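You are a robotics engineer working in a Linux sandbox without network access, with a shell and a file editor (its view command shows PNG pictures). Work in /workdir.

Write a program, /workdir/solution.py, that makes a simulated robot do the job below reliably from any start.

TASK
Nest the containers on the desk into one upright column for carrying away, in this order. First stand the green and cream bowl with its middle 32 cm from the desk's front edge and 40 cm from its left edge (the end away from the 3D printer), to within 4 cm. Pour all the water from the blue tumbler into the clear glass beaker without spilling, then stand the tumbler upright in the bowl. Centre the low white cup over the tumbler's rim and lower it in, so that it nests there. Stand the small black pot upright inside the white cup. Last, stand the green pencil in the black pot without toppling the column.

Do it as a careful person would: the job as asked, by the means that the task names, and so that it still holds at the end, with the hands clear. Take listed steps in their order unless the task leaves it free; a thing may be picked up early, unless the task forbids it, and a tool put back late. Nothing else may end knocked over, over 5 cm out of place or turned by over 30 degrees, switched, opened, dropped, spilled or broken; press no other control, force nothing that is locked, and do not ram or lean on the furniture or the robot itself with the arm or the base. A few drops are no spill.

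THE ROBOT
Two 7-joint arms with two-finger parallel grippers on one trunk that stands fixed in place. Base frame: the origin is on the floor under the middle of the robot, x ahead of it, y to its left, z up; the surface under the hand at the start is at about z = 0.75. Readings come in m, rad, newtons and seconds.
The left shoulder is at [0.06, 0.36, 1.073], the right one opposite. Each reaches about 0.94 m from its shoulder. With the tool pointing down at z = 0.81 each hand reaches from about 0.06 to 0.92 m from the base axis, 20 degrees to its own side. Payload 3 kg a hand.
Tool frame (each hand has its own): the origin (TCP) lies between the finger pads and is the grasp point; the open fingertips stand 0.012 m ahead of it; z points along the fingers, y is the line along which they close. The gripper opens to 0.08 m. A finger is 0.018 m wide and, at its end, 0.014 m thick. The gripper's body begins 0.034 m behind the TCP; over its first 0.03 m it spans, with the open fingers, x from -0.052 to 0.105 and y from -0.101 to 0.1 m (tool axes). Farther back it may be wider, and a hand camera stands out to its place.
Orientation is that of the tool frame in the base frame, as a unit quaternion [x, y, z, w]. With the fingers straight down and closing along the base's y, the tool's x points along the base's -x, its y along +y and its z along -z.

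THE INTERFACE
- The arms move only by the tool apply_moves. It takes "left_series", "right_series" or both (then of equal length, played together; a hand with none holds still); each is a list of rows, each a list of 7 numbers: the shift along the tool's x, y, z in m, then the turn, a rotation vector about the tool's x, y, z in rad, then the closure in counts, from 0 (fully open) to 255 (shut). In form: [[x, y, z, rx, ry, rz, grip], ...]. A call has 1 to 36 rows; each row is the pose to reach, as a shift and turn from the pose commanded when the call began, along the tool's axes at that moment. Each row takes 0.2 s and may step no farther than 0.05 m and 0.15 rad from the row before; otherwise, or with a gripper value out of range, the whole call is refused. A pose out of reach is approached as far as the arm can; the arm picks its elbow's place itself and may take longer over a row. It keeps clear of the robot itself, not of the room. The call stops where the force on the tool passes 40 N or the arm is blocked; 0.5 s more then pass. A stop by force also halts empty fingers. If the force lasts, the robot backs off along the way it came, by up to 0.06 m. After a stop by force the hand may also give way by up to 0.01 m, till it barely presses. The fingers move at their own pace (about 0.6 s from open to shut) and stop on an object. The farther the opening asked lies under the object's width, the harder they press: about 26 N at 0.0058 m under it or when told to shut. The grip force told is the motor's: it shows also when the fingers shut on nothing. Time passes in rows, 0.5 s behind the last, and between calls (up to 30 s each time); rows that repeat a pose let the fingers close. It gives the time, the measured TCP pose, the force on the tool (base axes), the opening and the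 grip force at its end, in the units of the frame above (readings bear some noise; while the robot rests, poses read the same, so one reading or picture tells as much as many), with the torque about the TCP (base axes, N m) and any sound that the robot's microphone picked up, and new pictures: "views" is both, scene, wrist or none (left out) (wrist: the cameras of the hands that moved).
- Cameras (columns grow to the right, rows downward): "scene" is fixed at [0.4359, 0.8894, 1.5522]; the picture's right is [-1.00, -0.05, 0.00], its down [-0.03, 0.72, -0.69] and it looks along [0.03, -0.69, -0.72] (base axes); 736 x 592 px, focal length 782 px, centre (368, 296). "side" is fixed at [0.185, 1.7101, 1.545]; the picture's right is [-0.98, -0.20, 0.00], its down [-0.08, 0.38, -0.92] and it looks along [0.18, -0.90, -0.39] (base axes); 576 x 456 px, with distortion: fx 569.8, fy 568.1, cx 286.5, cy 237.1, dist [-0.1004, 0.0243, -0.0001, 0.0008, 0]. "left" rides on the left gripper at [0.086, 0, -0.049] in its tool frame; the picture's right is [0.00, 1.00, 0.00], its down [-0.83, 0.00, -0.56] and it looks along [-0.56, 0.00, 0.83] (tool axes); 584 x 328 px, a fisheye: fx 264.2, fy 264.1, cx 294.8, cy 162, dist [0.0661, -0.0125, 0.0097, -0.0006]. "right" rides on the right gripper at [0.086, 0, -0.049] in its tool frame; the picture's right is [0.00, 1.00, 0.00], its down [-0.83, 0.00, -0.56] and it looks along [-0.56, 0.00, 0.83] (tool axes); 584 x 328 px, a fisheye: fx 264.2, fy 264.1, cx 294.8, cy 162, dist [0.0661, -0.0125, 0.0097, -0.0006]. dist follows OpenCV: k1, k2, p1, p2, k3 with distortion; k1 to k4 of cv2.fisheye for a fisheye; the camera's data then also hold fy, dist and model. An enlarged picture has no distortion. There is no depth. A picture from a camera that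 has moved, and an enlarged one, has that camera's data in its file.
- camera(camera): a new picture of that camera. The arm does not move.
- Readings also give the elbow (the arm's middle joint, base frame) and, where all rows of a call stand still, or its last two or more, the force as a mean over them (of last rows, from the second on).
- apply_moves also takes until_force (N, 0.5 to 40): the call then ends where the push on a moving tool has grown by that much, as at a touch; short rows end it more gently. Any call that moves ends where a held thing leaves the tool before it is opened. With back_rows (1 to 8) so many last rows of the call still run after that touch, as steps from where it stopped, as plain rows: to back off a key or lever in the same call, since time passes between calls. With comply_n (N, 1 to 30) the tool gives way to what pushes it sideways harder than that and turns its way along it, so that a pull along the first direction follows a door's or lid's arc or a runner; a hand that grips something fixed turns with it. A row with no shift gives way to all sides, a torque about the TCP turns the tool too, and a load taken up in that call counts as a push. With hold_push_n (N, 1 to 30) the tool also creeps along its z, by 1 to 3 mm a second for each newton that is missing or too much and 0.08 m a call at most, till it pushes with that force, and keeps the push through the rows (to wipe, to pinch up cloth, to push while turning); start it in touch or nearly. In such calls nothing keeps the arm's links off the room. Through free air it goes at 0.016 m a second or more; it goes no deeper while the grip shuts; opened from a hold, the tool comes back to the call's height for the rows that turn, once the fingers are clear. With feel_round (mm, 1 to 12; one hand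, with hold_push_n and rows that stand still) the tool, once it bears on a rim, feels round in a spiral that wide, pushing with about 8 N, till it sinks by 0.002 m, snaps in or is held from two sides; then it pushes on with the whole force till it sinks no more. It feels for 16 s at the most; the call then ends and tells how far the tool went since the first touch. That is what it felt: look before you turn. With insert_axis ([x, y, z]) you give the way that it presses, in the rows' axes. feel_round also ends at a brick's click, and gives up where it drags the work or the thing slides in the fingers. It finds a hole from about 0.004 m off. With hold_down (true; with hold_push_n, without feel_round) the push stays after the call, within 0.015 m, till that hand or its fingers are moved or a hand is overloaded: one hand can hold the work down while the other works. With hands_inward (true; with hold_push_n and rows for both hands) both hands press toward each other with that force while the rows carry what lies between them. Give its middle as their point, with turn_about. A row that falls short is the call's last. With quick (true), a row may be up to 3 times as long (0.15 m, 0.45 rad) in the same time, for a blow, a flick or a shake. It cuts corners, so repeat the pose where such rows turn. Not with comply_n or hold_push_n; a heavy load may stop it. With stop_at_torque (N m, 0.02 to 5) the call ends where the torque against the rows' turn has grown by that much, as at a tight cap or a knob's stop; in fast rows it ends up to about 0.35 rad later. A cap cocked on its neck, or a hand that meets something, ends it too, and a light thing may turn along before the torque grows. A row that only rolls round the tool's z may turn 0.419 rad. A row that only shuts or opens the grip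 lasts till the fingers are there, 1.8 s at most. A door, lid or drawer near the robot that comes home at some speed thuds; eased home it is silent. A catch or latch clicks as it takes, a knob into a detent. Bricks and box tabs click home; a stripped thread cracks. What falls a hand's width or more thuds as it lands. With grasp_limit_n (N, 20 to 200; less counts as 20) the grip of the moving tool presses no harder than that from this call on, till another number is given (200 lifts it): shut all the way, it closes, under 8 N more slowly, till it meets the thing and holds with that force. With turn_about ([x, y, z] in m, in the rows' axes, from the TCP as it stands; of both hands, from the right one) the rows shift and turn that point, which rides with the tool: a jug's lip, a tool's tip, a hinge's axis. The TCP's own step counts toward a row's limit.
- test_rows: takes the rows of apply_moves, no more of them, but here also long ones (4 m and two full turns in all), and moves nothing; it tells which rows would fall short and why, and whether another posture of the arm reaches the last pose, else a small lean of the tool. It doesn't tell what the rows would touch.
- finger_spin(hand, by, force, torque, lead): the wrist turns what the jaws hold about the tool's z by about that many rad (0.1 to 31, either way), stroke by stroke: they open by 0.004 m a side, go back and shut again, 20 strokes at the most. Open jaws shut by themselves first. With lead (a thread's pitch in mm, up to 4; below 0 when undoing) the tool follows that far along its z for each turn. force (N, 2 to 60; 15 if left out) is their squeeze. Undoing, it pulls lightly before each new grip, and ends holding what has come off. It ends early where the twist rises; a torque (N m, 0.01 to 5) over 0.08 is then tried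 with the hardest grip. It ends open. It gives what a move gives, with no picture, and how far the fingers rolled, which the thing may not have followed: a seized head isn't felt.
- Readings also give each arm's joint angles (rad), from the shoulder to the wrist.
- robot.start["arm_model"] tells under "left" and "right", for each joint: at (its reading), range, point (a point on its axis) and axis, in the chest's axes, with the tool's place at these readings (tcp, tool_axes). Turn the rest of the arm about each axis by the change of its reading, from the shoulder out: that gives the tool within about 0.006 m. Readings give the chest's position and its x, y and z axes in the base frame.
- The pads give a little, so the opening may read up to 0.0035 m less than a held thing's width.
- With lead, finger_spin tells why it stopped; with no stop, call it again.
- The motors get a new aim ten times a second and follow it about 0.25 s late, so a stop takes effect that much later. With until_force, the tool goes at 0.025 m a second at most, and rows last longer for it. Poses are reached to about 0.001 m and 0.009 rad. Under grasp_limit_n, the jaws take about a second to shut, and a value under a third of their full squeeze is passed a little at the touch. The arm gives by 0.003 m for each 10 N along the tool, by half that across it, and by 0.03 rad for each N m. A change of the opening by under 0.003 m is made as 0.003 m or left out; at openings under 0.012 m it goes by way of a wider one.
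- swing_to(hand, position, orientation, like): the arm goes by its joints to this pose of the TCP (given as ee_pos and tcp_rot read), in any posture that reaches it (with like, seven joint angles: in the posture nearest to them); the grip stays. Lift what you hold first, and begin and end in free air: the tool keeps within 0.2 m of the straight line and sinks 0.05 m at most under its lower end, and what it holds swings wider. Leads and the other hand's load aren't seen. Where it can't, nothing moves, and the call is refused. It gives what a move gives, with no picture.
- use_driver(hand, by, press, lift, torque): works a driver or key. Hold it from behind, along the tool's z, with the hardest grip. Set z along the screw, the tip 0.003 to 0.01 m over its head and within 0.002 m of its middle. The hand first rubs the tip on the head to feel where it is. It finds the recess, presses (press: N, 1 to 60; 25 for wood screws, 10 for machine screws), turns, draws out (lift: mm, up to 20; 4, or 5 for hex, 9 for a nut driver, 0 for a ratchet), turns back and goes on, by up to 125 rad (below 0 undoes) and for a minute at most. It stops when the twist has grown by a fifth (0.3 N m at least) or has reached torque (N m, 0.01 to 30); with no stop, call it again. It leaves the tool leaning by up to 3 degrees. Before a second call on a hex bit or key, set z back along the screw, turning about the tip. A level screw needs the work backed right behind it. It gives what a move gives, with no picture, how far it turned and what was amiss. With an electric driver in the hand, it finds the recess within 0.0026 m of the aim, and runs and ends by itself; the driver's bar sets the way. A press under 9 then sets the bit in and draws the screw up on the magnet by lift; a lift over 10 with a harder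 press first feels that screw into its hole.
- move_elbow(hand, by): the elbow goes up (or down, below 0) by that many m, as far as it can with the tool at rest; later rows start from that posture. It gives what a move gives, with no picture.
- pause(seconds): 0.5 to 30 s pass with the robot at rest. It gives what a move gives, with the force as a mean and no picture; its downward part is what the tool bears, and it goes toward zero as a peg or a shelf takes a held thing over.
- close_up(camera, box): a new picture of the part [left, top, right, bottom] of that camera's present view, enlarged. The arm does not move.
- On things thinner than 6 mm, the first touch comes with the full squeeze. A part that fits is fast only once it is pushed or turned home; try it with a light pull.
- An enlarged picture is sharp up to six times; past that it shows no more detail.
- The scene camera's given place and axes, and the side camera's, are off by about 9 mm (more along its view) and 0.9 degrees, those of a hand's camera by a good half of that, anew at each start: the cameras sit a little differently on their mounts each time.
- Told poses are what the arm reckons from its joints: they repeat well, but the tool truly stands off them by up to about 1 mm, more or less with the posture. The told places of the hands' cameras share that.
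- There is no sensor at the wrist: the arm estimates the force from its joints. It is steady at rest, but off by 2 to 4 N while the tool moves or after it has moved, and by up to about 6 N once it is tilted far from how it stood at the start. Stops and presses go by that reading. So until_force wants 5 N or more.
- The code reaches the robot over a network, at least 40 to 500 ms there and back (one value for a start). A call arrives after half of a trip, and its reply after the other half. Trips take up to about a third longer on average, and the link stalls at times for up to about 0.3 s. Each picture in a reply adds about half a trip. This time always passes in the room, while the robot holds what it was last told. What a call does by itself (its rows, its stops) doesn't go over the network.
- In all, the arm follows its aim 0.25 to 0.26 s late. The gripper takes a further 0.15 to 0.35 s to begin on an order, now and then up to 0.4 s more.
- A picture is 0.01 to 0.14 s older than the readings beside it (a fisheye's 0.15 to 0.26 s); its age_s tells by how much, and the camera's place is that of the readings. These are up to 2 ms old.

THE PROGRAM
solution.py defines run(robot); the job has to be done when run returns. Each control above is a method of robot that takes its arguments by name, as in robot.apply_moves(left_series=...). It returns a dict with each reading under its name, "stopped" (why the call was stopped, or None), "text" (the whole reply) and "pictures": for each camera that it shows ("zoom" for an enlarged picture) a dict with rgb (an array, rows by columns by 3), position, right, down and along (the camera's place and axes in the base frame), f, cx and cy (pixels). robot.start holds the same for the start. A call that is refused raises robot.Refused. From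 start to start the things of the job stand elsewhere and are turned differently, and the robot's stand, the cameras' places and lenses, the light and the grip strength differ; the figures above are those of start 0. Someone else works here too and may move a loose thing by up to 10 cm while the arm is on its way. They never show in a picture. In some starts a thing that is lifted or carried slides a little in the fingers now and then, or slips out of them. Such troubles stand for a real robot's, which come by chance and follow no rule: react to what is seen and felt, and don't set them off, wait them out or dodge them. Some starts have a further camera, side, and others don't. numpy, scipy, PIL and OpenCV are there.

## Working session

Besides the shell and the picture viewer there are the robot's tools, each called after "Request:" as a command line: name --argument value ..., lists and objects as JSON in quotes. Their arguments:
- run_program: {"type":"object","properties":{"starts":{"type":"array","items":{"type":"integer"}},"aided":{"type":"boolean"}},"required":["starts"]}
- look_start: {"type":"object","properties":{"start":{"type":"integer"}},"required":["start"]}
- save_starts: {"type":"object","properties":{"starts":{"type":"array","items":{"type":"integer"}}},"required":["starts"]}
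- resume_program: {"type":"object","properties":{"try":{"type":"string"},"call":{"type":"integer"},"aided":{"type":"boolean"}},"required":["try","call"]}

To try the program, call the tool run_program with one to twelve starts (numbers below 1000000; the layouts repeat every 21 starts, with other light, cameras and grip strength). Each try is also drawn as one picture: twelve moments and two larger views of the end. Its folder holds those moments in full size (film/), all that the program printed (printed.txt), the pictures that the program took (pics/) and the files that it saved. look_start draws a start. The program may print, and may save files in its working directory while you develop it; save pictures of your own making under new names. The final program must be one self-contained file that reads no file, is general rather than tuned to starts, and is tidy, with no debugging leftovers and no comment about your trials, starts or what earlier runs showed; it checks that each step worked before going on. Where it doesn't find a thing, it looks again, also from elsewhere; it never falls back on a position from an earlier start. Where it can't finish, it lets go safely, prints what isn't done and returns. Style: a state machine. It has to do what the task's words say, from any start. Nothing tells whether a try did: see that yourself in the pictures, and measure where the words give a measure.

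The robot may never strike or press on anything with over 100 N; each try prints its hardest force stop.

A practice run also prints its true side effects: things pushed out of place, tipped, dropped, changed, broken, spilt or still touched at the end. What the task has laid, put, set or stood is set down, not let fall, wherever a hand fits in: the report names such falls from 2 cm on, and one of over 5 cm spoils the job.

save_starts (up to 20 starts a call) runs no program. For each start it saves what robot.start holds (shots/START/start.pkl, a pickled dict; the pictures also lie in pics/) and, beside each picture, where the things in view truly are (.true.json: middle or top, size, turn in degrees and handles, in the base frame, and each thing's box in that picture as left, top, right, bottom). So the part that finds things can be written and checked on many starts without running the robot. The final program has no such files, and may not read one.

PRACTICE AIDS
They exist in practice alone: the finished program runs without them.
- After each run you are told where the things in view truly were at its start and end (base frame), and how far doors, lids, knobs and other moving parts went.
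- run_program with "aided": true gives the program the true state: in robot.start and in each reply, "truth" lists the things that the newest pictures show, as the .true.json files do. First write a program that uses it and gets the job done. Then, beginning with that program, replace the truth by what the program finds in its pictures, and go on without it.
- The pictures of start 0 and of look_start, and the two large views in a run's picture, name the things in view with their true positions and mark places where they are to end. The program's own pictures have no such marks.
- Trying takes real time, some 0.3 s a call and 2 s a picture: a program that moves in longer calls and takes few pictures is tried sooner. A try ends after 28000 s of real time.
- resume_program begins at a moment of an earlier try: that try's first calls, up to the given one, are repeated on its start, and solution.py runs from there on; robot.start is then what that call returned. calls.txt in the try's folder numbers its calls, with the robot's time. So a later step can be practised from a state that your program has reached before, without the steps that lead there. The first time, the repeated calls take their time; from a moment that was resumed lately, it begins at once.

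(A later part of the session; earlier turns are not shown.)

```bash
cd /workdir && cat src/b_eyes.py src/b2_eyes.py
```

```text
# --------------------------------------------------------------------------------------------
# Seeing

LENS_LIMIT = 1.08
OUTLINE_ERROR = 0.0007
MOUNT_ERROR = np.array([0.004, 0.004, 0.006, 0.006, 0.006, 0.006])
STANDING = np.diag([0.004, 0.004, 0, 0, 0, 0])
LYING = np.diag([0.003, 0.003, 0, 0, 0, 0.08])
PERCHED = np.diag([0.004, 0.004, 0.004, 0.08, 0.08, 0.08])
FLOATING = np.diag([0.002, 0.002, 0.003, 0, 0, 0])
LEANING = np.diag([0.004, 0.004, 0.001, 0.06, 0.06, 0.06])
DESK_CHAMFER = 0.003
MOVED_RADIUS = 0.14
FALLEN_RADIUS = 0.25
DOUBTFUL, LIKELY, CLEAR, CERTAIN = 0.3, 0.48, 0.66, 0.86
FALLEN_EVIDENCE = 0.8
MOUTH_DARKNESS = 5.5

# Where a fallen thing can be propped up by the bowl: ranges of its radius, height and outward tilt.
AGAINST_BOWL = ((0.09, 0.12), (0.028, 0.04), (-75, 76))
ON_BOWL = ((0.04, 0.076), (0.06, 0.105), (-30, 91))

# How a container shows in the column: the radii and heights of a patch on it, and a tone in which
# the given share of that patch exceeds the bowl's inside by the given amount.
SIGNS = {
    TUMBLER: ([0.034], [0.06, 0.07, 0.08, 0.09], BLUE, 0.15, 1.3),
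    CUP: ([0.018, 0.022, 0.026, 0.03], [0.045], NOT_BLUE, 0.75, -2.3),
    POT: ([0.003, 0.006, 0.009, 0.012], [0.056], BLACK, 0.5, 4.0),
}
PENCIL_OVER_POT = replace(PENCIL, tone=GREEN, seen=(0.068, 0.116))

# One finger of the shut gripper: its two parts, and the seam between its dark pad and its light body.
FINGER_PARTS = np.array([[(x, y, z) for x in (-0.0115, 0.0115) for y, z in section] for section in (
    [(0, 0.013), (0.016, 0.013), (-0.001, -0.012), (0.021, -0.012)],
    [(0.002, -0.012), (0.021, -0.012), (0.008, -0.045), (0.04, -0.045)])])
PAD_SEAM = np.array([(0.0097, 0.0086, 0.011), (0.0097, 0.0086, -0.004), (-0.0097, 0.0084, -0.004)])


def outline(thing, eye, count):
    """Points of a thing's outline as seen from the eye, the outward direction at each, and which
    of them show.  The thing may stand for many: its foot and axis can be arrays."""
    shape = thing.shape
    foot, axis = thing.foot[..., None, :], thing.axis[..., None, :]
    eye_height = dot(eye - foot, axis)
    radial = eye - foot - eye_height[..., None] * axis
    near = unit(radial)
    side = np.cross(axis, near)
    graze = shape.radius_at(eye_height) / np.linalg.norm(radial, axis=-1)

    low, high = shape.seen
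    flank_part = (high - low) / (high - low + 3 * shape.rim_radius + 0.02)
    ring = np.linspace(-np.pi, np.pi, 2 * round(count * (1 - flank_part) / 2), endpoint=False) + 0 * graze
    flank = np.linspace(low, high, int(count * flank_part / 2) + 2)[1:-1]
    flank_angle = np.arccos(np.clip(graze, -1, 1)) + 0 * flank
    wall_shows = np.cos(ring) > graze
    parts = [(ring, low, shape.radius_at(low), wall_shows != (eye_height < low)),
             (ring, high, shape.radius_at(high), wall_shows != (eye_height > high))]
    if shape.mouth:
        parts.append((ring, high, shape.mouth, eye_height > high + 0.01))
    parts += [(sign * flank_angle, flank, shape.radius_at(flank), np.abs(graze) < 1) for sign in (-1, 1)]
    angle, height, radius, shows = (np.concatenate(column, -1)[..., None]
                                    for column in zip(*[np.broadcast_arrays(*part) for part in parts]))

    out = np.cos(angle) * near + np.sin(angle) * side
    points = foot + height * axis + radius * out
    tangent = np.where((height > low) & (height < high), axis, np.cross(axis, out))
    normal = unit(np.cross(points - eye, tangent))
    return points, normal * np.sign(dot(normal, out))[..., None], shows[..., 0]


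class View:
    """One picture of a hand camera.  `mount` is how far that camera sits off its told place and
    axes, as a shift and a turn; the array is shared, so that calibration corrects all views."""

    def __init__(self, picture, mount, pose, opening, held):
        self.mount, self.pose, self.opening = mount, pose, opening
        self.held = [held.in_base(pose)] if held else []
        self.told_place = np.array(picture["position"])
        self.told_axes = np.array([picture["right"], picture["down"], picture["along"]]).T
        self.centre = np.array([picture["cx"], picture["cy"]])
        self.focal = np.array([picture["f"], picture["fy"]])
        self.distortion = [*picture["dist"][::-1], 1]
        self.logs = np.log(cv2.GaussianBlur(picture["rgb"].astype(np.float32), (0, 0), 0.8) + 8)

    @property
    def place(self):
        return self.told_place + self.told_axes @ self.mount[:3]

    def project(self, points, limit=LENS_LIMIT):
        axes = self.told_axes @ Rotation.from_rotvec(self.mount[3:]).as_matrix()
        local = (points - self.place) @ axes
        off_axis = np.sqrt(local[..., :1] ** 2 + local[..., 1:2] ** 2) + 1e-12
        angle = np.arctan2(off_axis, local[..., 2:])
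        bent = np.where(angle < limit, angle * np.polyval(self.distortion, angle * angle), 9.0)
        return self.centre + self.focal * local[..., :2] * (bent / off_axis)

    def on_fingers(self, points):
        """Points given on one shut finger, as they lie on each of the two fingers."""
        return [self.pose[:3] + (points + [0, self.opening / 2, 0]) * [1, side, 1] @ frame(self.pose).T for side in (1, -1)]

    def seams(self):
        """Points along the seams of the finger pads, and the directions away from the pads."""
        points, normals = [], []
        for side, corners in zip((1, -1), self.on_fingers(PAD_SEAM)):
            for start, end in zip(corners, corners[1:]):
                points.append(np.linspace(start, end, 12)[2:-2])
                normals.append(unit(np.cross(side * (end - start), points[-1] - self.place)))
        return np.concatenate(points), np.concatenate(normals)

    def without(self, things=()):
        """A copy of the view in which the fingers and the given things are left out of all judgement."""
        cover = np.zeros(self.logs.shape[:2], np.uint8)
        for points in [*np.concatenate(self.on_fingers(FINGER_PARTS)), *[thing.spheres(24)[:, :3] for thing in things]]:
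            pixels = self.project(points, limit=1.6)
            pixels = pixels[np.linalg.norm(pixels - self.centre, axis=1) < 1000]
            if len(pixels) > 2:
                cv2.fillConvexPoly(cover, cv2.convexHull(pixels.astype(np.int32)), 1)
        view = copy(self)
        view.logs = np.where(cv2.dilate(cover, np.ones((7, 7), np.uint8))[..., None], np.float32("nan"), self.logs)
        return view

    def sample(self, tone, pixels):
        """The tone at the pixels; not a number where the picture doesn't tell."""
        flat = np.append(pixels, [0, 0]).astype(np.float32).reshape(-1, 2)
        rows = np.resize(flat, (len(flat) // 4096 + 1, min(len(flat), 4096), 2))
        values = cv2.remap(cv2.transform(self.logs, np.float32([tone])), rows, None, cv2.INTER_LINEAR, borderValue=np.nan)
        return values.ravel()[:len(flat) - 1].reshape(pixels.shape[:-1])

    def edges(self, tone, points, normals, tolerance, steps):
        """How far the tone drops at `steps` offsets to either side of the points, within the tolerance.
        Also gives one such step in pixels, and the pixels to a metre."""
        pixels = self.project(points)
        outward = (self.project(points + 1e-4 * normals) - pixels) / 1e-4
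        scale = np.linalg.norm(outward, axis=-1)
        stride = np.maximum(tolerance * scale / (steps + 0.5), 1)
        offsets = np.arange(-steps - 1, steps + 2)[:, None] * (stride[..., None] * unit(outward))[..., None, :]
        rise = np.diff(self.sample(tone, pixels[..., None, :] + offsets))
        drop = -rise[..., 1:] - rise[..., :-1]
        return np.abs(drop) if tone is LIGHTER_OR_DARKER else drop, stride, scale

    def support(self, thing, tolerance, count):
        """Which part of the outline has an edge near it, and which part can be judged at all."""
        points, normals, shows = outline(thing, self.place, count)
        drop = np.full(shows.shape, np.nan)
        drop[shows] = self.edges(thing.tone, points[shows], normals[shows], tolerance, 1)[0].max(-1)
        return np.stack([np.nansum(np.clip(1.3 * drop - 0.3, 0, 1), -1), np.isfinite(drop).sum(-1)]) / shows.sum(-1)

    def misfit(self, tone, points, normals, tolerance):
        """For each point, the offset in pixels of the likeliest edge near it, the weight and the
        coarseness of that finding, and the pixels by which a shift of the point closes the offset."""
        drop, stride, scale = self.edges(tone, points, normals, tolerance, 4)
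        before, at, after = drop[:, :-2], drop[:, 1:-1], drop[:, 2:]
        steps = np.arange(-3, 4)
        offsets = steps + (before - after) / np.minimum(2 * (before + after - 2 * at), -1e-6)
        peaks = np.where((at >= before) & (at >= after) & (at > 0.3), at, 0)
        pick = np.arange(len(points)), np.argmax(np.sqrt(peaks) * np.exp(-steps ** 2 / 18), 1)
        weights = np.minimum(peaks[pick], 1) ** 2 / (1 + (scale * OUTLINE_ERROR) ** 2)
        return np.where(weights > 0, offsets[pick] * stride, 0), weights, stride, scale[:, None] * normals


def fit(views, things, freedom, tolerances, mounts=()):
    """Move the things, and the given camera mounts, so that the outlines lie on the pictures' edges.
    The rows of `freedom` are shifts and turns of a thing that are about as large as may be expected.
    Each thing has a seventh unknown: the pixels by which blur makes it look wider."""
    things = list(things)
    bare = [view.without() for view in views]
    state = np.concatenate([np.zeros(7 * len(things)), *[mount / MOUNT_ERROR for mount in mounts]])

    def equations(view, tone, points, normals, tolerance, index=None):
        offsets, weights, strides, pixels = view.misfit(tone, points, normals, tolerance)
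        slopes = np.zeros((len(points), len(state)))
        if index is not None:
            by_twist = np.hstack([pixels, np.cross(points - things[index].middle, pixels)])
            slopes[:, 7 * index:7 * index + 7] = np.column_stack([by_twist @ freedom.T, np.ones(len(points))])
            offsets = offsets - state[7 * index + 6]
        for number, mount in enumerate(mounts):
            if mount is view.mount:
                by_twist = np.hstack([pixels @ view.told_axes, np.cross(points - view.place, pixels) @ view.told_axes])
                slopes[:, 7 * len(things) + 6 * number:][:, :6] = -by_twist * MOUNT_ERROR
        return slopes, offsets, weights, strides

    for tolerance in tolerances:
        blocks = [equations(view, BLACK, *view.seams(), tolerance) for view in views if mounts and tolerance < 0.008]
        for view in bare:
            for index, thing in enumerate(things):
                points, normals, shows = outline(thing, view.place, 80)
                blocks.append(equations(view, thing.tone, points[shows], normals[shows], tolerance, index))
        slopes, offsets, weights, strides = (np.concatenate(parts) for parts in zip(*blocks))
        change = np.zeros(len(state))
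        for width in (3.0, 1.5, 1.0, 1.0):
            trust = weights / (strides ** 2 + ((offsets - slopes @ change) / width) ** 2)
            change = np.linalg.solve(slopes.T * trust @ slopes + np.eye(len(state)), slopes.T * trust @ offsets - state)
        state += change
        for index, thing in enumerate(things):
            twist = change[7 * index:7 * index + 6] @ freedom
            things[index] = thing.moved(twist[:3], Rotation.from_rotvec(twist[3:]).as_matrix(), thing.middle)
        for mount, scaled in zip(mounts, state[7 * len(things):].reshape(-1, 6)):
            mount[:] = scaled * MOUNT_ERROR
    return things


def merit(views, thing, tolerance=0.0015, count=60):
    """How well the pictures bear a thing out, from 0 to 1.  Little of it in view counts for little."""
    found, judged = sum(view.support(thing, tolerance, count) for view in views)
    return found / np.maximum(judged, 0.3)


def evidence(views, thing, tolerance=0.0015, count=60):
    """By how much the edges that are there outweigh those that are missing."""
    found, judged = sum(view.support(thing, tolerance, count) for view in views)
    return found - 0.5 * judged


def in_view(views, thing):
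    """How many whole outlines of a thing the pictures could show."""
    return sum(view.support(thing, 0.0015, 60)[1] for view in views)


def refit(views, thing, freedom, tolerance=0.004):
    return fit(views, [thing], freedom, [1.5 * tolerance, tolerance, 0.002, 0.001])[0]


def best_of(views, candidates, tolerance, freedom):
    """The candidate that suits the pictures best, once the likeliest few have been fitted."""
    scores = evidence(views, candidates, tolerance, 24)
    finds = []
    for _ in range(4):
        index = np.argmax(scores)
        guess = Thing(candidates.shape, candidates.foot[index], candidates.axis[index])
        finds.append(refit(views, guess, freedom, tolerance))
        scores[candidates.distance_to(guess) < 3 * tolerance] = -np.inf
    return max(finds, key=lambda thing: evidence(views, thing))


def standing_at(shape, feet):
    return Thing(shape, feet, np.broadcast_to(UP, feet.shape))


def tone_map(views, tone, points):
    """The tone at points in the room, as the views agree on it; the median where none tells."""
    agreed = np.ma.median(np.ma.masked_invalid([view.sample(tone, view.project(points)) for view in views]), axis=0)
    return agreed.filled(np.nan_to_num(np.ma.median(agreed)))


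def is_bare(views, feet, radius):
    """Whether nothing flat and light lies within the radius of each point."""
    around = radius * np.multiply.outer([0, 0.6, 1.2], heading(np.linspace(0, 2 * np.pi, 12))).reshape(-1, 3)
    tone = tone_map(views, GLASS, feet[:, None] + around)
    return tone.max(1) < np.median(tone) + 6


def patch(thing, radii, heights):
    """Points on rings around an upright thing's axis."""
    radius, height, angle = pose_grid(radii, heights, np.linspace(0, 2 * np.pi, 24, endpoint=False))
    return thing.foot + np.outer(height, UP) + radius[:, None] * heading(angle)


def contrast(views, tone, points, share, ground):
    """By how much the given share of the points exceeds the ground in a tone; not a number if unseen."""
    contrasts = []
    for view in views:
        own, other = (view.sample(tone, view.project(where)) for where in (points, ground))
        if np.isfinite(own).mean() > 0.5 and np.isfinite(other).mean() > 0.15:
            contrasts.append(np.nanquantile(own, 1 - share) - np.nanmedian(other))
    return np.median(contrasts) if contrasts else np.nan


def shows_in(views, thing, bowl):
    """Whether a container's sign is seen at its place in the column."""
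    radii, heights, tone, share, least = SIGNS[thing.shape]
    return contrast(views, tone, patch(thing, radii, heights), share, patch(bowl, [0.05, 0.06, 0.07], [BOWL.height])) > least


def right_way_up(views, pot):
    """A vertical pot, turned so that its top is the end where the dark mouth is."""
    standing = pot if pot.upright else pot.reversed()
    darkness = contrast(views, BLACK, patch(standing, *SIGNS[POT][:2]), 0.3, patch(standing, [0.05, 0.065, 0.08], [0]))
    return standing.reversed() if darkness < MOUTH_DARKNESS else standing


def shows_water(view):
    """Whether a water surface is seen in the held tumbler."""
    tumbler, views = view.held[0], [view.without()]
    levels = standing_at(WATER, tumbler.foot + np.outer(np.arange(0.015, 0.075, 0.0015), tumbler.axis))
    return merit(views, best_of(views, levels, 0.002, FLOATING)) > 0.57


def slide(view):
    """The shift by which a held container has slid in the fingers: down, and along the pads."""
    held = view.held[0]
    if held.shape not in CONTAINERS or not held.upright:
        return np.zeros(3)
    down, along = pose_grid(np.arange(0, 0.031, 0.002), np.arange(-0.016, 0.017, 0.002))
    shifts = np.outer(along, heading(view.pose[3])) - np.outer(down, UP)
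    scores = merit([view], Thing(held.shape, held.foot + shifts, held.axis + 0 * shifts), 0.002, 80)
    return shifts[np.argmax(scores - 5 * np.hypot(down, along))]


class Eyes:
    """Keeps the room up to date from the pictures of the hand cameras."""

    def __init__(self, link, room):
        self.link, self.room = link, room
        self.mounts = {"left": np.zeros(6), "right": np.zeros(6)}
        self.overview = []

    def look(self, arm):
        picture = self.link.call("camera", camera=arm.side)["pictures"][arm.side]
        return View(picture, self.mounts[arm.side], arm.pose, arm.width, arm.held)

    def screened(self, views, shape, over_bowl=False):
        """The views without the things that could hide a thing, or be taken for it."""
        others = [thing for other, thing in self.room.things.items()
                  if other is not shape and not (over_bowl and other in self.room.stacked)]
        tower = Thing(TOWER, self.room.on_desk(*TOWER_SPOT), UP)
        return [view.without([*others, tower, *view.held]) for view in views]

    # ---- the whole desk

    def calibrate(self, views):
        """Correct the cameras' mounts on the finger pads and on the three things that show best."""
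        feet = np.column_stack(pose_grid(np.arange(0.25, 1.0, 0.01), np.arange(-0.45, 0.56, 0.01), DESK_Z))
        marks = []
        for shape in (BOWL, TUMBLER, CUP):
            found, judged = sum(view.without(marks).support(standing_at(shape, feet), 0.012, 20) for view in views)
            marks.append(Thing(shape, feet[np.argmax(found / (judged + 0.5))], UP))
        for mount in self.mounts.values():
            mount[:] = 0
        marks = fit(views, marks, 4 * STANDING, [0.02, 0.014, 0.01, 0.007, 0.005, 0.003, 0.002, 0.001], [*self.mounts.values()])
        marks = [mark for mark in marks if merit([view.without() for view in views], mark) > CLEAR]
        if len(marks) < 2:
            raise Setback("too little is seen to calibrate the cameras")
        self.room.things = {mark.shape: mark for mark in marks}

    def find_desk(self, views):
        """Find the front and left edges: going outward, the first straight lines where the dark top ends."""
        views = [view.without() for view in views]

        def first_edge(angles, outward, offsets, span):
            normals = heading(angles + outward)[:, None, None]
            points = DESK_Z * UP + offsets[:, None, None] * normals + span[:, None] * np.cross(UP, normals)
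            drops = np.ma.masked_invalid([view.edges(BLACK, points, normals, 0, 0)[0][..., 0] for view in views])
            clarity = np.median(np.tanh(drops / 2).mean(0).filled(0), -1)
            clarity[:, 10:] -= np.maximum.accumulate(np.maximum(clarity.max(0), 0))[:-10]
            row, column = np.unravel_index(np.argmax(clarity), clarity.shape)
            if clarity[row, column] < 0.2:
                raise Setback("the desk's edges are not found")
            return angles[row], offsets[column] + DESK_CHAMFER

        angle, front = first_edge(np.radians(np.arange(-8, 8.1, 0.5)), np.pi,
                                  np.arange(-0.55, -0.22, 0.002), np.linspace(-0.35, 0.25, 30))
        _, left = first_edge(np.array([angle]), np.pi / 2, np.arange(0.25, 0.65, 0.002), front - np.linspace(0.03, 0.5, 30))
        self.room.desk_axes = turn(UP, angle)
        self.room.corner = self.room.desk_axes @ [-front, left, DESK_Z]

    def survey(self, views):
        """Find everything afresh.  What is not found is left out of the room."""
        room, last_seen = self.room, dict(self.room.last_seen)
        if room.corner is None:
            self.calibrate(views)
            self.find_desk(views)
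        for shape in [shape for shape in room.things if shape not in room.stacked[1:]]:
            if room.things[shape].fallen or not self.confirm(views, shape):
                del room.things[shape]
        if BOWL not in room.things:
            room.things = {shape: thing for shape, thing in room.things.items() if shape not in room.stacked}
            room.stacked = []
            self.seek(views, BOWL)
        if BOWL in room.things:
            self.check_column(views)
        for shape in (TUMBLER, CUP, BOTTLE, PENCIL, POT, BEAKER):
            if shape not in room.things:
                self.seek(views, shape)
                if shape in CONTAINERS and shape in last_seen:
                    self.seek_fallen(views, shape, last_seen[shape])
        if POT in room.things and POT not in room.stacked and room.things[POT].vertical:
            room.note(right_way_up(self.screened(views, POT), room.things[POT]))
        self.overview = [view.without(room.things.values()) for view in views]

    # ---- things on the desk

    def free_grid(self, shape, spacing, near, radius):
        """A grid over the desk, and which of its points are free for a thing: all, or those near a point."""
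        grid = self.room.on_desk(*np.meshgrid(np.arange(0.01, DESK_SIZE[0], spacing), -np.arange(0.01, DESK_SIZE[1], spacing)))
        free = self.room.gap(as_spheres(grid), [shape]) > shape.foot_radius - 0.012
        return grid, free if near is None else free & (np.linalg.norm((grid - near)[..., :2], axis=-1) < radius)

    def search_standing(self, views, shape, near, radius, upside_down=False):
        grid, free = self.free_grid(shape, 0.006, near, radius)
        candidates = standing_at(shape, grid[free])
        return best_of(views, candidates.reversed() if upside_down else candidates, 0.005, STANDING)

    def search_lying(self, views, shape, near, radius):
        """Try all headings at the points where the thing's tone stands out, or where its edges are dense."""
        spacing = 0.004
        grid, free = self.free_grid(shape, spacing, near, radius)
        middles = grid + shape.radius_at(shape.height / 2) * UP
        if shape is POT:
            free[free] = is_bare(views, grid[free], shape.height / 2)
            edges = [np.tanh(np.hypot(*np.gradient(view.sample(BLACK, view.project(middles))))) for view in views]
            relief = ndimage.uniform_filter(np.ma.masked_invalid(edges).mean(0).filled(0), int(2.5 * shape.rim_radius / spacing))
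        else:
            relief = ndimage.white_tophat(tone_map(views, shape.tone, middles), int(3 * shape.rim_radius / spacing) + 3)
        index, yaw = pose_grid(np.argsort(relief[free])[-300:], np.linspace(0, np.pi if shape is PENCIL else 2 * np.pi, 30))
        axes = unit(heading(yaw) + (shape.rim_radius - shape.foot_radius) / shape.height * UP)
        return best_of(views, Thing(shape, middles[free][index] - shape.height / 2 * axes, axes), 0.004, LYING)

    def search_at_bowl(self, views, shape, radii, heights, tilts):
        """Try a thing all round the bowl, with its middle and its outward tilt within the given ranges."""
        bearing, out, height, tilt = pose_grid(np.radians(np.arange(0, 360, 6)), np.arange(*radii, 0.007),
                                               np.arange(*heights, 0.007), np.radians(np.arange(*tilts, 15)))
        middles = self.room.things[BOWL].foot + out[:, None] * heading(bearing) + np.outer(height, UP)
        axes = leaning(tilt, bearing)
        return best_of(views, Thing(shape, middles - shape.height / 2 * axes, axes), 0.005, PERCHED)

    def seek(self, views, shape, near=None, least=LIKELY):
        """Look for a thing, anywhere or near a point, and note it in the room.  Tells whether it is found."""
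        views = self.screened(views, shape)
        found = (self.search_lying if shape is PENCIL else self.search_standing)(views, shape, near, MOVED_RADIUS)
        if merit(views, found) > least:
            self.room.note(found)
        return self.room.things.get(shape) is found

    def seek_fallen(self, views, shape, near):
        """Note a container as fallen if the pictures bear that out better than that it stands."""
        room = self.room
        on_desk = self.screened(views, shape)
        lying = self.search_lying(on_desk, shape, near, FALLEN_RADIUS)
        if shape is POT and dot(lying.axis, lying.middle - room.on_desk(*BOWL_SPOT)) < 0:
            lying = lying.reversed()  # both ends look alike; what glances off the bowl tips away from it
        finds = [(on_desk, lying), (on_desk, self.search_standing(on_desk, shape, near, FALLEN_RADIUS, upside_down=True))]
        if TUMBLER in room.stacked:
            for screened, ranges in ((on_desk, AGAINST_BOWL), (self.screened(views, shape, over_bowl=True), ON_BOWL)):
                propped = self.search_at_bowl(screened, shape, *ranges)
                if merit(screened, propped) > CERTAIN:
                    finds.append((screened, propped))
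        best = max(finds, key=lambda find: evidence(*find))
        if evidence(*best) > max(FALLEN_EVIDENCE, evidence(on_desk, room.things[shape]) if shape in room.things else 0):
            room.note(best[1])

    def confirm(self, views, shape):
        """Whether a thing is where the room has it, as far as the views tell.  Corrects its place."""
        known = self.room.things[shape]
        over_bowl = self.room.over_bowl(known)
        screened = self.screened(views, shape, over_bowl)
        if in_view(screened, known) < 0.3:
            return True
        fitted = refit(screened, known, PERCHED if over_bowl and shape is not BOWL else STANDING if known.vertical else LYING)
        score = merit(screened, fitted)
        if score > LIKELY:
            self.room.note(fitted)
        if score > CLEAR:
            return True
        return not known.fallen and self.seek(views, shape, known.middle, max(score + 0.15, LIKELY)) or score > DOUBTFUL

    def refresh(self, view, focus=None):
        """Find the thing in focus anew, and follow any other loose thing that has plainly been moved."""
        if focus and not self.confirm([view], focus):
            raise Setback(f"the {focus.name} is not where it was")
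        for shape, thing in list(self.room.things.items()):
            if shape is not focus and shape not in self.room.stacked:
                screened = self.screened([view], shape)
                if in_view(screened, thing) > 0.8 and merit(screened, thing, 0.004) < DOUBTFUL:
                    self.seek([view], shape, thing.middle, 0.8)

    # ---- things in the column

    def seek_in_column(self, views, shape, known=None):
        """Whether the next thing rests in the column.  If so, it is noted in the room."""
        seat = self.room.seat(shape)
        views = self.screened(views, shape, over_bowl=True)
        found = known or Thing(shape, seat, UP)
        if shape is PENCIL:
            lean, yaw, back = pose_grid(np.radians(np.arange(0, 33, 4)), np.radians(np.arange(0, 360, 8)), [0.0, 0.006, 0.012])
            found = best_of(views, Thing(PENCIL_OVER_POT, seat - back[:, None] * heading(yaw), leaning(lean, yaw)), 0.003, LEANING)
        elif shape is TUMBLER and not known:
            across = np.linspace(-0.015, 0.015, 11)
            found = best_of(views, standing_at(shape, seat + np.column_stack(pose_grid(across, across, 0))), 0.003, STANDING)
        if not (merit(views, found) > LIKELY if shape is PENCIL else shows_in(views, found, self.room.things[BOWL])):
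            return False
        self.room.note(replace(found, shape=shape))
        self.room.stacked.append(shape)
        return True

    def check_column(self, views):
        """Note how much of the column stands.  What is missed there is left out of the room."""
        room = self.room
        known = {shape: room.things.pop(shape) for shape in room.stacked[1:]}
        room.stacked = [BOWL]
        for shape in COLUMN[1:]:
            if shape in room.things or not self.seek_in_column(views, shape, known.get(shape)):
                break
        if room.stacked == [BOWL] and not room.bowl_is_placed():
            room.stacked = []
```

```bash
cd /workdir && cat src/c_plan.py; cat shim.py; cat drop.py; cat sm.py
```

```text
# --------------------------------------------------------------------------------------------
# Planning

YAWS = np.radians(np.arange(-255, 256, 15.0))
CARRY_HEIGHT = 0.02
HOVER = 0.10
LONGEST_LEG = 0.12
POUR_TILTS = np.radians(np.linspace(0, 104, 19))
DRY_POSES = 7
SWERVES = np.radians([0, -30, 30, -45, 45])
PALM_CLEARANCE = 0.0297
AHEAD_OF_PADS = 0.005
MOST_OFF_AXIS = np.radians(78)
TURN_COST = 0.25
LAYING_COST = 8.0


def poses_at(positions, yaw, pitch, roll=0.0):
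    return np.column_stack([positions, *np.broadcast_arrays(yaw, pitch, roll)])


def tip_depth(pitch):
    """How far the lowest corner of the fingers lies under the tool's origin."""
    return FINGER_TIP * np.cos(pitch) + FINGER_HALF_WIDTH * np.abs(np.sin(pitch))


def grips(thing):
    """The tool poses from which a thing can be taken, and the opening to come with."""
    shape = thing.shape
    opening = min(2 * shape.rim_radius + 0.026, FULL_OPENING)
    if shape is PENCIL:
        return np.concatenate([righting_grips(lying, [0.035, 0.05]) for lying in (thing, thing.reversed())]), opening
    if not thing.vertical:
        return np.concatenate([righting_grips(thing, [0.3 * shape.height]), lengthwise_grips(thing)]), FULL_OPENING
    if shape is BOWL:
        yaw, side = pose_grid(YAWS, [-1, 1])
        wall = thing.top + (shape.rim_radius - 0.004) * heading(yaw + side * np.pi / 2) - 0.015 * UP
        return poses_at(wall, yaw, 0.0, side * np.radians(12)), 0.04
    if shape is TUMBLER and thing.upright:
        yaw, pitch = pose_grid(YAWS, np.radians([-30, -42, -55]))
        ahead = np.interp(-pitch, np.radians([30, 42, 55]), [0.003, 0.004, 0.006])
        depth = (PALM_CLEARANCE + ahead + shape.rim_radius * np.sin(pitch)) / np.cos(pitch)
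        poses = poses_at(thing.top - np.outer(depth, UP), yaw, pitch)
        return shifted(poses, -ahead[:, None] * frame(poses)[..., 2]), opening
    yaw, pitch = pose_grid(YAWS, np.radians(np.arange(-40, 41, 10) if thing.upright else [-40, -30, 30, 40]))
    upper_end, depth = thing.top if thing.upright else thing.foot, 0.0135 - tip_depth(pitch)
    return poses_at(upper_end - np.outer(depth, UP) - 0.004 * np.sin(pitch)[:, None] * heading(yaw), yaw, pitch), opening


def bearing_of(thing):
    return np.arctan2(thing.axis[1], thing.axis[0])


def righting_grips(thing, depths):
    """Grips across a lying thing that lean toward its top, so that the hand can stand it up.
    They hold it the given depths from the top, or less if the palm would touch its rim."""
    half_turns, lean, depth = pose_grid(np.arange(-2, 3), np.radians([15, 25, 35, 45]), depths)
    off_axis = np.abs(np.arccos(thing.axis[2]) - lean)
    depth = np.minimum(depth, (PALM_CLEARANCE + AHEAD_OF_PADS - thing.shape.rim_radius * np.sin(off_axis)) / np.abs(np.cos(off_axis)))
    pads = thing.top - np.outer(depth, thing.axis) + AHEAD_OF_PADS * leaning(lean, bearing_of(thing) + 0 * lean)
    pads[:, 2] = np.maximum(pads[:, 2], DESK_Z + 0.0007 + tip_depth(lean))
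    poses = poses_at(pads, bearing_of(thing) + np.pi * half_turns, np.where(half_turns % 2, lean, -lean))
    return poses[(np.abs(poses[:, 3]) <= YAWS[-1]) & (off_axis < MOST_OFF_AXIS)]


def lengthwise_grips(thing):
    """Grips on the two ends of a lying thing, for taking it out of a tight place."""
    half_turns, pitch = pose_grid(np.arange(-2, 2) + 0.5, np.radians([-30, -15, 0, 15, 30]))
    yaw = bearing_of(thing) + np.pi * half_turns
    poses = poses_at(thing.middle + (thing.shape.foot_radius - 0.002) * leaning(-pitch, yaw), yaw, pitch)
    return poses[(np.abs(yaw) <= YAWS[-1]) & (thing.shape is not TUMBLER) & (abs(thing.axis[2]) < 0.2)]


def as_held(thing, pose):
    """The thing in tool axes.  Of a pencil, the end toward the hand counts as the top."""
    held = thing.in_tool(pose)
    return held.reversed() if thing.shape is PENCIL and held.axis[2] > 0 else held


def can_stand(held):
    """Whether the hand is on the side of a held thing's top."""
    return held.axis[2] < -0.15


def standing_poses(held, foot, yaws):
    """The tool poses at which a held thing stands upright on a point, or else lies on it."""
    up = held.axis if can_stand(held) else unit(held.axis[2] * held.axis - [0, 0, 1])
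    underside = held.foot if can_stand(held) else held.middle - held.shape.rim_radius * up
    poses = poses_at(np.zeros((len(yaws), 3)), yaws, *tilt_of(up))
    return shifted(poses, foot - frame(poses) @ underside)


def pouring_paths(held, beaker, yaws, swerve):
    """For each yaw, the poses that tip the held tumbler with its lip over the beaker.
    The water leaves on the camera's side, `swerve` off the middle between the fingers."""
    stages = np.radians([0, 30, 45, 60, 90])
    short_of_middle = np.interp(POUR_TILTS, stages, [0.054, 0.021, 0.014, 0.012, 0.012])
    over_rim = np.interp(POUR_TILTS, stages, [CARRY_HEIGHT + 0.003, 0.040, 0.034, 0.027, 0.021])
    over_rim += 0.008 * np.sin(swerve) ** 2 * np.sin(POUR_TILTS)
    toward = heading(np.pi + swerve)
    upright = frame([0, 0, 0, 0, *tilt_of(held.axis)])
    lip = held.top + TUMBLER.rim_radius * toward @ upright
    path = np.array([pose_from(over * UP - short * toward - axes @ lip, axes, 0.0) for short, over, axes
                     in zip(short_of_middle, over_rim, turn(np.cross(UP, toward), POUR_TILTS) @ upright)])
    positions = beaker.top + path[:, :3] @ np.swapaxes(turn(UP, yaws), 1, 2)
    return np.concatenate([positions, path[:, 3:] + np.multiply.outer(yaws, [1, 0, 0])[:, None]], 2)


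def legs(way, level):
    """A way cut into short legs for as long as it keeps to the level, and one more for the rest."""
    low = np.argmin(np.append(way[:, 2] < level + 0.008, False))
    length = np.linalg.norm(np.diff(way[:low, :3], axis=0), axis=1).sum()
    return [leg for leg in (*np.array_split(way[:low], int(length / LONGEST_LEG) + 1), way[low:]) if len(leg)]


def strain(gap, slack):
    """The cost of passing obstacles by `gap` metres and joint limits by `slack` radians."""
    cost = 0.02 / np.clip(gap, 1e-3, 0.05) + 0.3 / np.clip(slack, 1e-3, 0.8)
    return np.where((gap > 0.003) & (slack > 0.06), cost, np.inf)


class Planner:
    """Chooses grips, placings and ways that keep the arm in reach and clear of the room."""

    def __init__(self, room):
        self.room = room

    def path_costs(self, arm, paths, gap):
        """The cost of each path, given the gap that the hand has along it."""
        costs = np.full(len(paths), np.inf)
        clear = gap > 0.003
        if clear.any():
            postures, slack = arm.trace_afresh(paths[clear])
            link_gap = self.room.gap(arm.links(postures)).min(1)
            costs[clear] = strain(np.minimum(gap[clear], 0.4 * link_gap), slack.min(1))
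        return costs

    def grip_costs(self, arm, thing):
        poses, opening = grips(thing)
        paths = raised(poses[:, None], np.array([0, 0.03, 0.06, HOVER]))
        gap = self.room.gap(carried(paths, np.concatenate([HAND, fingers(opening)])), [thing.shape])
        gap = np.minimum(gap, height_over_desk(carried(paths, HAND))).min(1)
        return poses, self.path_costs(arm, paths, gap) + (poses[:, 4] ** 2 * 1.5 if thing.upright else 0)

    def standing_costs(self, arm, held, foot):
        """For each yaw, the cost of lowering the held thing onto `foot` and leaving it."""
        paths = raised(standing_poses(held, foot, YAWS)[:, None], np.array([0, 0.04, 0.085]))
        skip = [held.shape]
        tips = fingers(min(2 * held.shape.rim_radius + 0.02, FULL_OPENING))
        gap = np.minimum(self.room.gap(carried(paths, HAND), skip),
                         self.room.gap(carried(paths, tips), skip + self.room.stacked))
        gap = np.minimum(gap, height_over_desk(carried(paths, HAND))).min(1)
        return self.path_costs(arm, paths, gap) + (0 if can_stand(held) else LAYING_COST)

    def pours(self, arm, held):
        """All paths for pouring, swerve by swerve and yaw by yaw, and their costs."""
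        paths = np.concatenate([pouring_paths(held, self.room.things[BEAKER], YAWS, swerve) for swerve in SWERVES])
        hand = carried(paths[:, ::2], np.concatenate([HAND, fingers(2 * TUMBLER.rim_radius)]))
        tumbler = carried(paths[:, ::2], held.spheres())
        gap = np.minimum(self.room.gap(hand, [TUMBLER]), self.room.gap(tumbler, [TUMBLER, BEAKER])).min(1)
        over_desk = self.room.within_desk(tumbler[:, 0, 0, :3], TUMBLER.foot_radius)
        costs = self.path_costs(arm, paths[:, ::2], gap) + np.where(over_desk, 0, 1.5)
        return paths, costs + np.repeat(SWERVES ** 2, len(YAWS))

    def pouring_costs(self, arm, held):
        """For each yaw, the cost of the best way to pour."""
        return self.pours(arm, held)[1].reshape(len(SWERVES), -1).min(0)

    def best_grip(self, arms, thing, stages):
        """The arm and pose for taking a thing, such that all later stages can be done too.
        A stage is a function of the arm and the held thing that gives a cost for each yaw."""
        best, choice = np.inf, None
        turning = TURN_COST * np.abs(YAWS[:, None] - YAWS)
        for arm in arms:
            poses, costs = self.grip_costs(arm, thing)
            outlook = {}
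            for index in np.argsort(costs):
                pose = poses[index]
                cost = costs[index] + 0.4 * TURN_COST * abs(pose[3] - arm.pose[3])
                if cost + 0.75 * len(stages) >= best:
                    continue
                held = as_held(thing, pose)
                key = (*np.round(held.foot, 2), *np.round(held.axis, 1))
                if key not in outlook:
                    outlook[key] = np.zeros(len(YAWS))
                    for stage in reversed(stages):
                        outlook[key] = stage(arm, held) + (outlook[key] + turning).min(1)
                cost += (outlook[key] + TURN_COST * np.abs(YAWS - pose[3])).min()
                if cost < best:
                    best, choice = cost, (arm, pose)
        if choice is None:
            raise Setback(f"no arm has a clear grip on the {thing.shape.name}")
        return choice

    @staticmethod
    def ranked(arm, goals, costs, purpose):
        """The indices of the goals that can be used, the easiest first."""
        total = costs + TURN_COST * np.abs(goals[:, 3] - arm.pose[3])
        order = np.argsort(total)[:np.isfinite(total).sum()]
        if not len(order):
            raise Setback(f"the {arm.side} arm has no clear way to {purpose}")
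        return order

    @staticmethod
    def tracks(start, goal):
        """Level tracks from start to goal: the straight one and others that bow to the side."""
        part = np.linspace(0, 1, 41)
        line = np.linspace(start, goal, len(part))
        along = unit((goal - start) * [1, 1, 0, 0, 0, 0] + [1e-6, 0, 0, 0, 0, 0])[:3]
        bows = [np.zeros_like(part)]
        for peak in (0.15, 0.5, 0.85):
            bump = np.interp(part, [0, max(peak - 0.15, 0.12), min(peak + 0.15, 0.88), 1], [0, 1, 1, 0])
            bows += [width * side * bump for width in (0.03, 0.06, 0.10, 0.16) for side in (-1, 1)]
        return shifted(line, np.multiply.outer(bows, np.cross(UP, along)))

    def way(self, arm, goal):
        """Waypoints to a goal, or None.  A held thing stays low and goes round what it can."""
        start, held = arm.pose, arm.held
        spheres = np.concatenate([HAND, fingers(max(arm.width, FULL_OPENING * (1 - arm.closure / SHUT)))]
                                 + ([held.spheres()] if held else []))
        skip = [held.shape] if held else []
        paths = self.tracks(start, goal)
        steps = np.diff(paths, axis=1)
        strides = np.linalg.norm(steps[..., :2], axis=2) + 0.08 * np.linalg.norm(steps[..., 3:], axis=2)
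        gone = np.pad(np.cumsum(strides, 1), ((0, 0), (1, 0)))
        left = gone[:, -1:] - gone
        widest = 0.02 if held else 0.04
        first, last = np.clip(self.room.gap(carried(np.array([start, goal]), spheres), skip) - 0.001, 0.002, widest)
        margin = np.minimum(np.minimum(first + 0.2 * gone, last + 0.2 * left), widest)

        body = carried(paths, spheres)
        lowest = paths[..., 2] - height_over_desk(body) + CARRY_HEIGHT if held else paths[..., 2]
        need = np.maximum(lowest, paths[..., 2] + self.room.lift_needed(body, margin, skip))
        need[:, 0], need[:, -1] = np.maximum(need[:, 0], start[2]), np.maximum(need[:, -1], goal[2])
        need = ndimage.maximum_filter1d(need, 3, axis=1)
        paths[..., 2] = (need[:, None, :] - 1.5 * np.abs(gone[:, :, None] - gone[:, None, :])).max(2)

        climb = paths[..., 2] - lowest
        costs = gone[:, -1] + np.abs(np.diff(paths[..., 2])).sum(1)
        if held:
            off_desk = ~self.room.within_desk(paths[..., :3] + frame(paths) @ held.middle, 0.02)
            costs += ((20 * climb + 10 * off_desk)[:, 1:] * strides).sum(1)
        paths = np.concatenate([np.linspace(np.broadcast_to(start, paths[:, 0].shape), paths[:, 0], 3, axis=1)[:, 1:],
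                                paths[:, 1:], np.broadcast_to(goal, paths[:, :1].shape)], 1)
        postures, slack = arm.trace(paths, arm.read("joint angles"))
        gap, link_gap = self.room.gap(carried(paths, spheres), skip), self.room.gap(arm.links(postures))
        usable = ((gap[:, 2:-1] > 0.001).all(1) & (slack[:, 2:] > 0.02).all(1)
                  & (link_gap.min(1) > np.minimum(link_gap[:, 0] - 0.003, 0.01)))
        return paths[np.argmin(np.where(usable, costs, np.inf))] if usable.any() else None
"""dev shim: records calls, logs truth, optionally replaces Eyes by the truth"""
import sys,pickle,time,shutil,numpy as np
from scipy.spatial.transform import Rotation as Rot
np.set_printoptions(precision=4,suppress=True,linewidth=200)
NAMES={'bowl':'BOWL','water tumbler':'TUMBLER','lab beaker':'BEAKER','desiccant cup':'CUP','printed pot':'POT','pencil':'PENCIL','spray bottle':'BOTTLE'}
class Rec:
    def __init__(s,robot):
        s.r=robot; s.start=robot.start; s.Refused=robot.Refused; s.truth={}; s.rec=[]; s.L=dict(robot.start); s.n=0; s.job=None; s.note(robot.start); s.seen=dict(s.truth); s.tag=''
    def note(s,r):
        for t in r.get('truth') or []:
            s.truth[t['name']+('_top' if 'top' in t else '')]=t
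    def __getattr__(s,name):
        f=getattr(s.r,name)
        def g(**k):
            r=f(**k); s.n+=1; s.note(r); s.L.update({a:b for a,b in r.items() if a not in('pictures','truth')})
            fr=sys._getframe(1); st=[]
            while fr and len(st)<12:
                if 'main' in fr.f_code.co_filename: st.append(fr.f_code.co_name)
                fr=fr.f_back
            st=[x for x in st if x not in('call','play','glide','go','run','<lambda>')]
            J=s.job
            for c,p in (r.get('pictures') or {}).items():
                s.rec.append(dict(n=s.n,cam=k.get('camera'),kind=c,pic=p,L={a:b for a,b in s.L.items() if a not in('arm_model','text','pictures','truth')},truth={a:b for a,b in s.truth.items() if a in NAMES or a=='black desk top_top'},stack=st,
                    held={a.side:(a.held.shape.name,a.held.foot,a.held.axis) for a in J.arms if a.held} if J else {},stacked=[x.name for x in J.room.stacked] if J else []))
            if name in('apply_moves','pause'):
                h='left' if 'left_series' in k else 'right'
                if name=='pause' and J: h=next((a.side for a in J.arms if a.held),'left')
                msg=f"    #{s.n} t={s.L['clock']} {'<'.join(st[:3])} {h[0]} n={len(k.get(h+'_series',[]))} p={np.round(s.L[h+'_ee_pos'],3).tolist()} w={s.L[h+'_width']}"
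                if J:
                    a=J.arms[h=='right']; msg+=f" ypr={np.degrees(a.pose[3:]).round().tolist()} q={np.round(s.L[h+'_joint angles'],1).tolist()}"
                    if a.held:
                        nm=[n for n,v in NAMES.items() if v.lower()==a.held.shape.name][0]
                        if nm in s.truth:
                            t=s.truth[nm]; R=Rot.from_quat(s.L[h+'_tcp_rot']).as_matrix()
                            msg+=f" heldErr={((R.T@(np.array(t['centre'])-s.L[h+'_ee_pos'])-a.held.middle)*1000).round().tolist()} tilt={t['tilt']}"
                print(msg)
                for l in r['text'].split('\n'):
                    if any(w in l for w in('stopped','reach','sound','heard','short','thud','clear of')): print('      !!',l[:170])
                for n in NAMES:
                    if n in s.truth:
                        c=np.array(s.truth[n]['centre']); held=J and any(a.held and a.held.shape.name==NAMES[n].lower() for a in J.arms)
                        if n in s.seen and not held and np.linalg.norm(c-s.seen[n]['centre'])>0.0025: print('      ** MOVED',n,s.seen[n]['centre'],'->',c.tolist(),'tilt',s.truth[n].get('tilt'))
                        s.seen[n]=s.truth[n]
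            return r
        return g
def true_thing(M,name,t):
    sh=getattr(M,NAMES[name]); c=np.array(t['centre'])
    if name=='pencil' and c[2]<0.76: ax=-M.heading(np.radians(t['yaw']))
    elif name=='spray bottle': return M.Thing(sh,np.array([c[0],c[1],0.75]),M.UP)
    else: ax=M.UP
    return M.Thing(sh,c-ax*sh.height/2,ax)
def report(M,rec,job,tag):
    o=[]
    for n,v in NAMES.items():
        sh=getattr(M,v); t=job.room.things.get(sh)
        if t is None: o.append(sh.name[:3]+' -')
        elif n in rec.truth: o.append(f"{sh.name[:3]} {((t.middle-true_thing(M,n,rec.truth[n]).middle)*1000).round().astype(int).tolist()}".replace(', ',','))
        else: o.append(f"{sh.name[:3]}@{t.middle.round(3).tolist()}".replace(', ',','))
    print('      eyes',tag,' '.join(o))
def spy(M,rec,job):
    def wrap(obj,name,after):
        f=getattr(obj,name)
        def g(*a,**k):
            r=f(*a,**k); after(r,*a); return r
        setattr(obj,name,g)
    E=job.eyes
    def sv(r,v):
        report(M,rec,job,'survey')
        print('      corner',job.room.corner, (job.room.corner-np.array(rec.truth['black desk top_top']['top'])-[-.3,.38,0]).round(4) if 'black desk top_top' in rec.truth else '', 'stacked',[s.name for s in job.room.stacked])
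    def rf(r,v,focus=None):
        x=''
        if focus and focus in job.room.things:
            sc=E.screened([v],focus,focus in job.room.stacked); t=job.room.things[focus]; x=f"{focus.name} m={M.merit(sc,t):.2f} iv={M.in_view(sc,t):.2f}"
        report(M,rec,job,'pic%d '%(len(rec.rec)-1)+x+' |')
    wrap(E,'survey',sv); wrap(E,'refresh',rf)
    wrap(M,'slide',lambda r,v: print('      slide',round(np.linalg.norm(r)*1000,1)))
    wrap(E,'seek_in_column',lambda r,v,s,k=None: print('      in column?',s.name,r))
def run(robot,hook=None):
    out=sys.stdout; sys.stdout=open('log.txt','w',buffering=1)
    shutil.copy('/workdir/main.py','main_used.py'); sys.path.insert(0,'/workdir'); import main as M
    rec=Rec(robot)
    t=time.time(); c=time.process_time()
    try:
        job=M.Job(rec); rec.job=job
        spy(M,rec,job)
        if hook: hook(M,job,rec)
        job.run()
        print('stacked',len(job.room.stacked),file=out)
    except Exception:
        import traceback; traceback.print_exc(file=sys.stdout); print('EXC',file=out)
    finally:
        print('real',round(time.time()-t),'cpu',round(time.process_time()-c))
        pickle.dump(rec.rec,open('rec.pkl','wb'))
"""practice hook: let things fall near the bowl and record pictures"""
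import os,numpy as np,dataclasses,shim
def start_no(): return int(os.getcwd().split('start')[-1])
def true_pose(M,rec,name,top):
    t=rec.truth[name]; c=np.array(t['centre']); sh=getattr(M,shim.NAMES[name])
    ax=M.unit(c-np.array(rec.truth[top]['top'])) if top in rec.truth else M.UP
    return M.Thing(sh,c-ax*sh.height/2,ax)
def sabotage(M,job,plan):
    """plan: shape -> radius from the bowl's middle at which the fingers let go (once)"""
    for arm in job.arms:
        def wrap(arm=arm,rows=arm.rows,go=arm.go):
            def new_rows(poses):
                out=rows(poses)
                if arm.held and arm.held.shape in plan and M.BOWL in job.room.things and np.ptp(poses[:,:2],axis=0).max()>0.02:
                    mid=poses[:,:3]+M.frame(poses)@arm.held.middle
                    d=np.linalg.norm((mid-job.room.things[M.BOWL].foot)[:,:2],axis=1)
                    hit=np.flatnonzero(d<plan[arm.held.shape])
                    if len(hit):
                        c=int(255*np.clip(1-(arm.width+0.008)/0.08,0,1))
                        for r in out[max(hit[0],1):]: r[6]=c
                        print('      DROP',arm.held.shape.name,'r',d[hit[0]].round(3),'foot z',(mid[hit[0],2]-arm.held.shape.height/2-.75).round(3))
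                        del plan[arm.held.shape]; arm.dropped=True
                return out
            def new_go(*a,**k):
                go(*a,**k)
                if getattr(arm,'dropped',False):
                    arm.dropped=False; arm.set_opening(0); raise M.Setback('let fall')
            arm.rows=new_rows; arm.go=new_go
        wrap()
R=[0.13,0.115,0.10,0.09,0.08,0.065]
def collect(M,job,rec):
    n=start_no(); plan={M.CUP:R[n%6],M.POT:R[(n+3)%6]}; sabotage(M,job,plan)
    def run():
        st=job.survey()
        while st!=M.State.POUR: st={M.State.PLACE_BOWL:job.place_bowl,M.State.MAKE_ROOM:job.make_room}[st]()
        job.pour(); job.stack(M.TUMBLER)
        for sh,name,top in((M.CUP,'desiccant cup','silica cup_top'),(M.POT,'printed pot','tool stand_top')):
            try: job.stack(sh); print('not dropped')
            except M.Setback as e: print('setback',e)
            job.recover(); k=len(rec.rec)
            for arm in job.arms:
                job.clear_for(arm); job.rise(arm); arm.aim_opening(0.08)
                for pose in M.SURVEY_POSES if arm.side=='left' else M.SURVEY_POSES*[1,-1,1,-1,1,1]+[0,M.SURVEY_MIRROR,0,0,0,0]:
                    arm.go(pose,M.FREE); job.eyes.look(arm)
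            t=true_pose(M,rec,name,top); b=np.array(rec.truth['bowl']['centre']); tu=rec.truth['water tumbler']
            print('LANDED',sh.name,'pics',k,'middle',t.middle,'axis',t.axis.round(2),'tilt',rec.truth[name]['tilt'],'r',np.linalg.norm((t.middle-b)[:2]).round(3),'| tumbler off',((np.array(tu['centre'])-b)[:2]*1000).round(),'tilt',tu['tilt'])
            job.room.things[dataclasses.replace(sh,name='fallen '+sh.name)]=t
            for yaw,side in((0,0.09),(0,-0.09),(-1.2,0),(1.2,0)):
                try:
                    p=np.array([*(t.middle[:2]-(0.03*M.heading(yaw)+side*M.heading(yaw+np.pi/2))[:2]),0.90,yaw,0,0])
                    job.travel(arm,[p],M.FREE); job.eyes.look(arm)
                except M.Setback as e: print('no look',e)
            for r in rec.rec[k:]: r['fallen']=r.get('fallen',{})|{sh.name:(t.foot,t.axis)}
            if sh is M.CUP:
                job.room.note(M.Thing(M.CUP,job.room.seat(M.CUP),M.UP)); job.room.stacked.append(M.CUP)
    job.run=run
PLANS={}
def recover(M,job,rec):
    n=start_no(); k=n%6
    plan=[{M.POT:0.088},{M.POT:0.082},{M.CUP:0.085},{M.POT:0.066},{M.CUP:0.062},{M.POT:0.092}][k]
    sabotage(M,job,dict(plan))
def tilt(M,job,rec):
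    n=start_no(); top,wait=[(104,15),(118,0),(132,0)][(n-21)//21]
    M.POUR_TILTS=np.radians(np.append(np.linspace(0,104,19),np.linspace(104,top,5)[1:] if top>104 else []))
    call=job.link.call
    def c(name,**k):
        if name=='pause' and k['seconds']==2.5: k['seconds']+=wait
        return call(name,**k)
    job.link.call=c
    def run():
        st=job.survey()
        while st!=M.State.POUR: st={M.State.PLACE_BOWL:job.place_bowl,M.State.MAKE_ROOM:job.make_room}[st]()
        job.pour(); job.stack(M.TUMBLER)
    job.run=run
import sys,re,glob,numpy as np
for d in sorted(sum((glob.glob(f'runs/{a}*') for a in sys.argv[1:]),[]),key=lambda s:(s[:8],int(s.split('start')[1]))):
    L=open(d+'/log.txt').read().split('\n'); o=[]; mins={}; errs={}
    for l in L:
        m=re.search(r'pic(\d+) (\w+) m=([\d.]+) iv=([\d.]+)',l)
        if m and float(m[4])>=.3:
            if float(m[3])<mins.get(m[2],(9,))[0]: mins[m[2]]=(float(m[3]),m[1])
            e=re.search(m[2][:3]+r' \[(-?\d+),(-?\d+),(-?\d+)\]',l.split('|')[1])
            if e: errs[m[2]]=max(errs.get(m[2],0),round(np.hypot(int(e[1]),int(e[2]))))
        if 'setback' in l or 'Not done' in l or 'Error' in l or ('!!' in l and 'changed by as much' not in l): o.append(l.strip()[:150])
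        m=re.search(r'slide (-?[\d.]+)',l)
        if m and abs(float(m[1]))>4: o.append('slide '+m[1])
        m=re.search(r'MOVED (\D+) (\[.*\]) -> (\[.*\]) tilt (\S+)',l)
        if m:
            v=np.array(eval(m[3]))-eval(m[2])
            if np.linalg.norm(v[:2])>0.02 or np.linalg.norm(v)>0.02: o.append(f"MOVED {m[1]} {(v*1000).round().astype(int).tolist()} tilt {m[4]}")
    print(d[5:],' '.join(f"{k[:3]} {v[0]}@{v[1]}/{errs.get(k,'')}mm" for k,v in mins.items()),L[-3][:30],L[-2]); [print('     ',x) for x in o]
```

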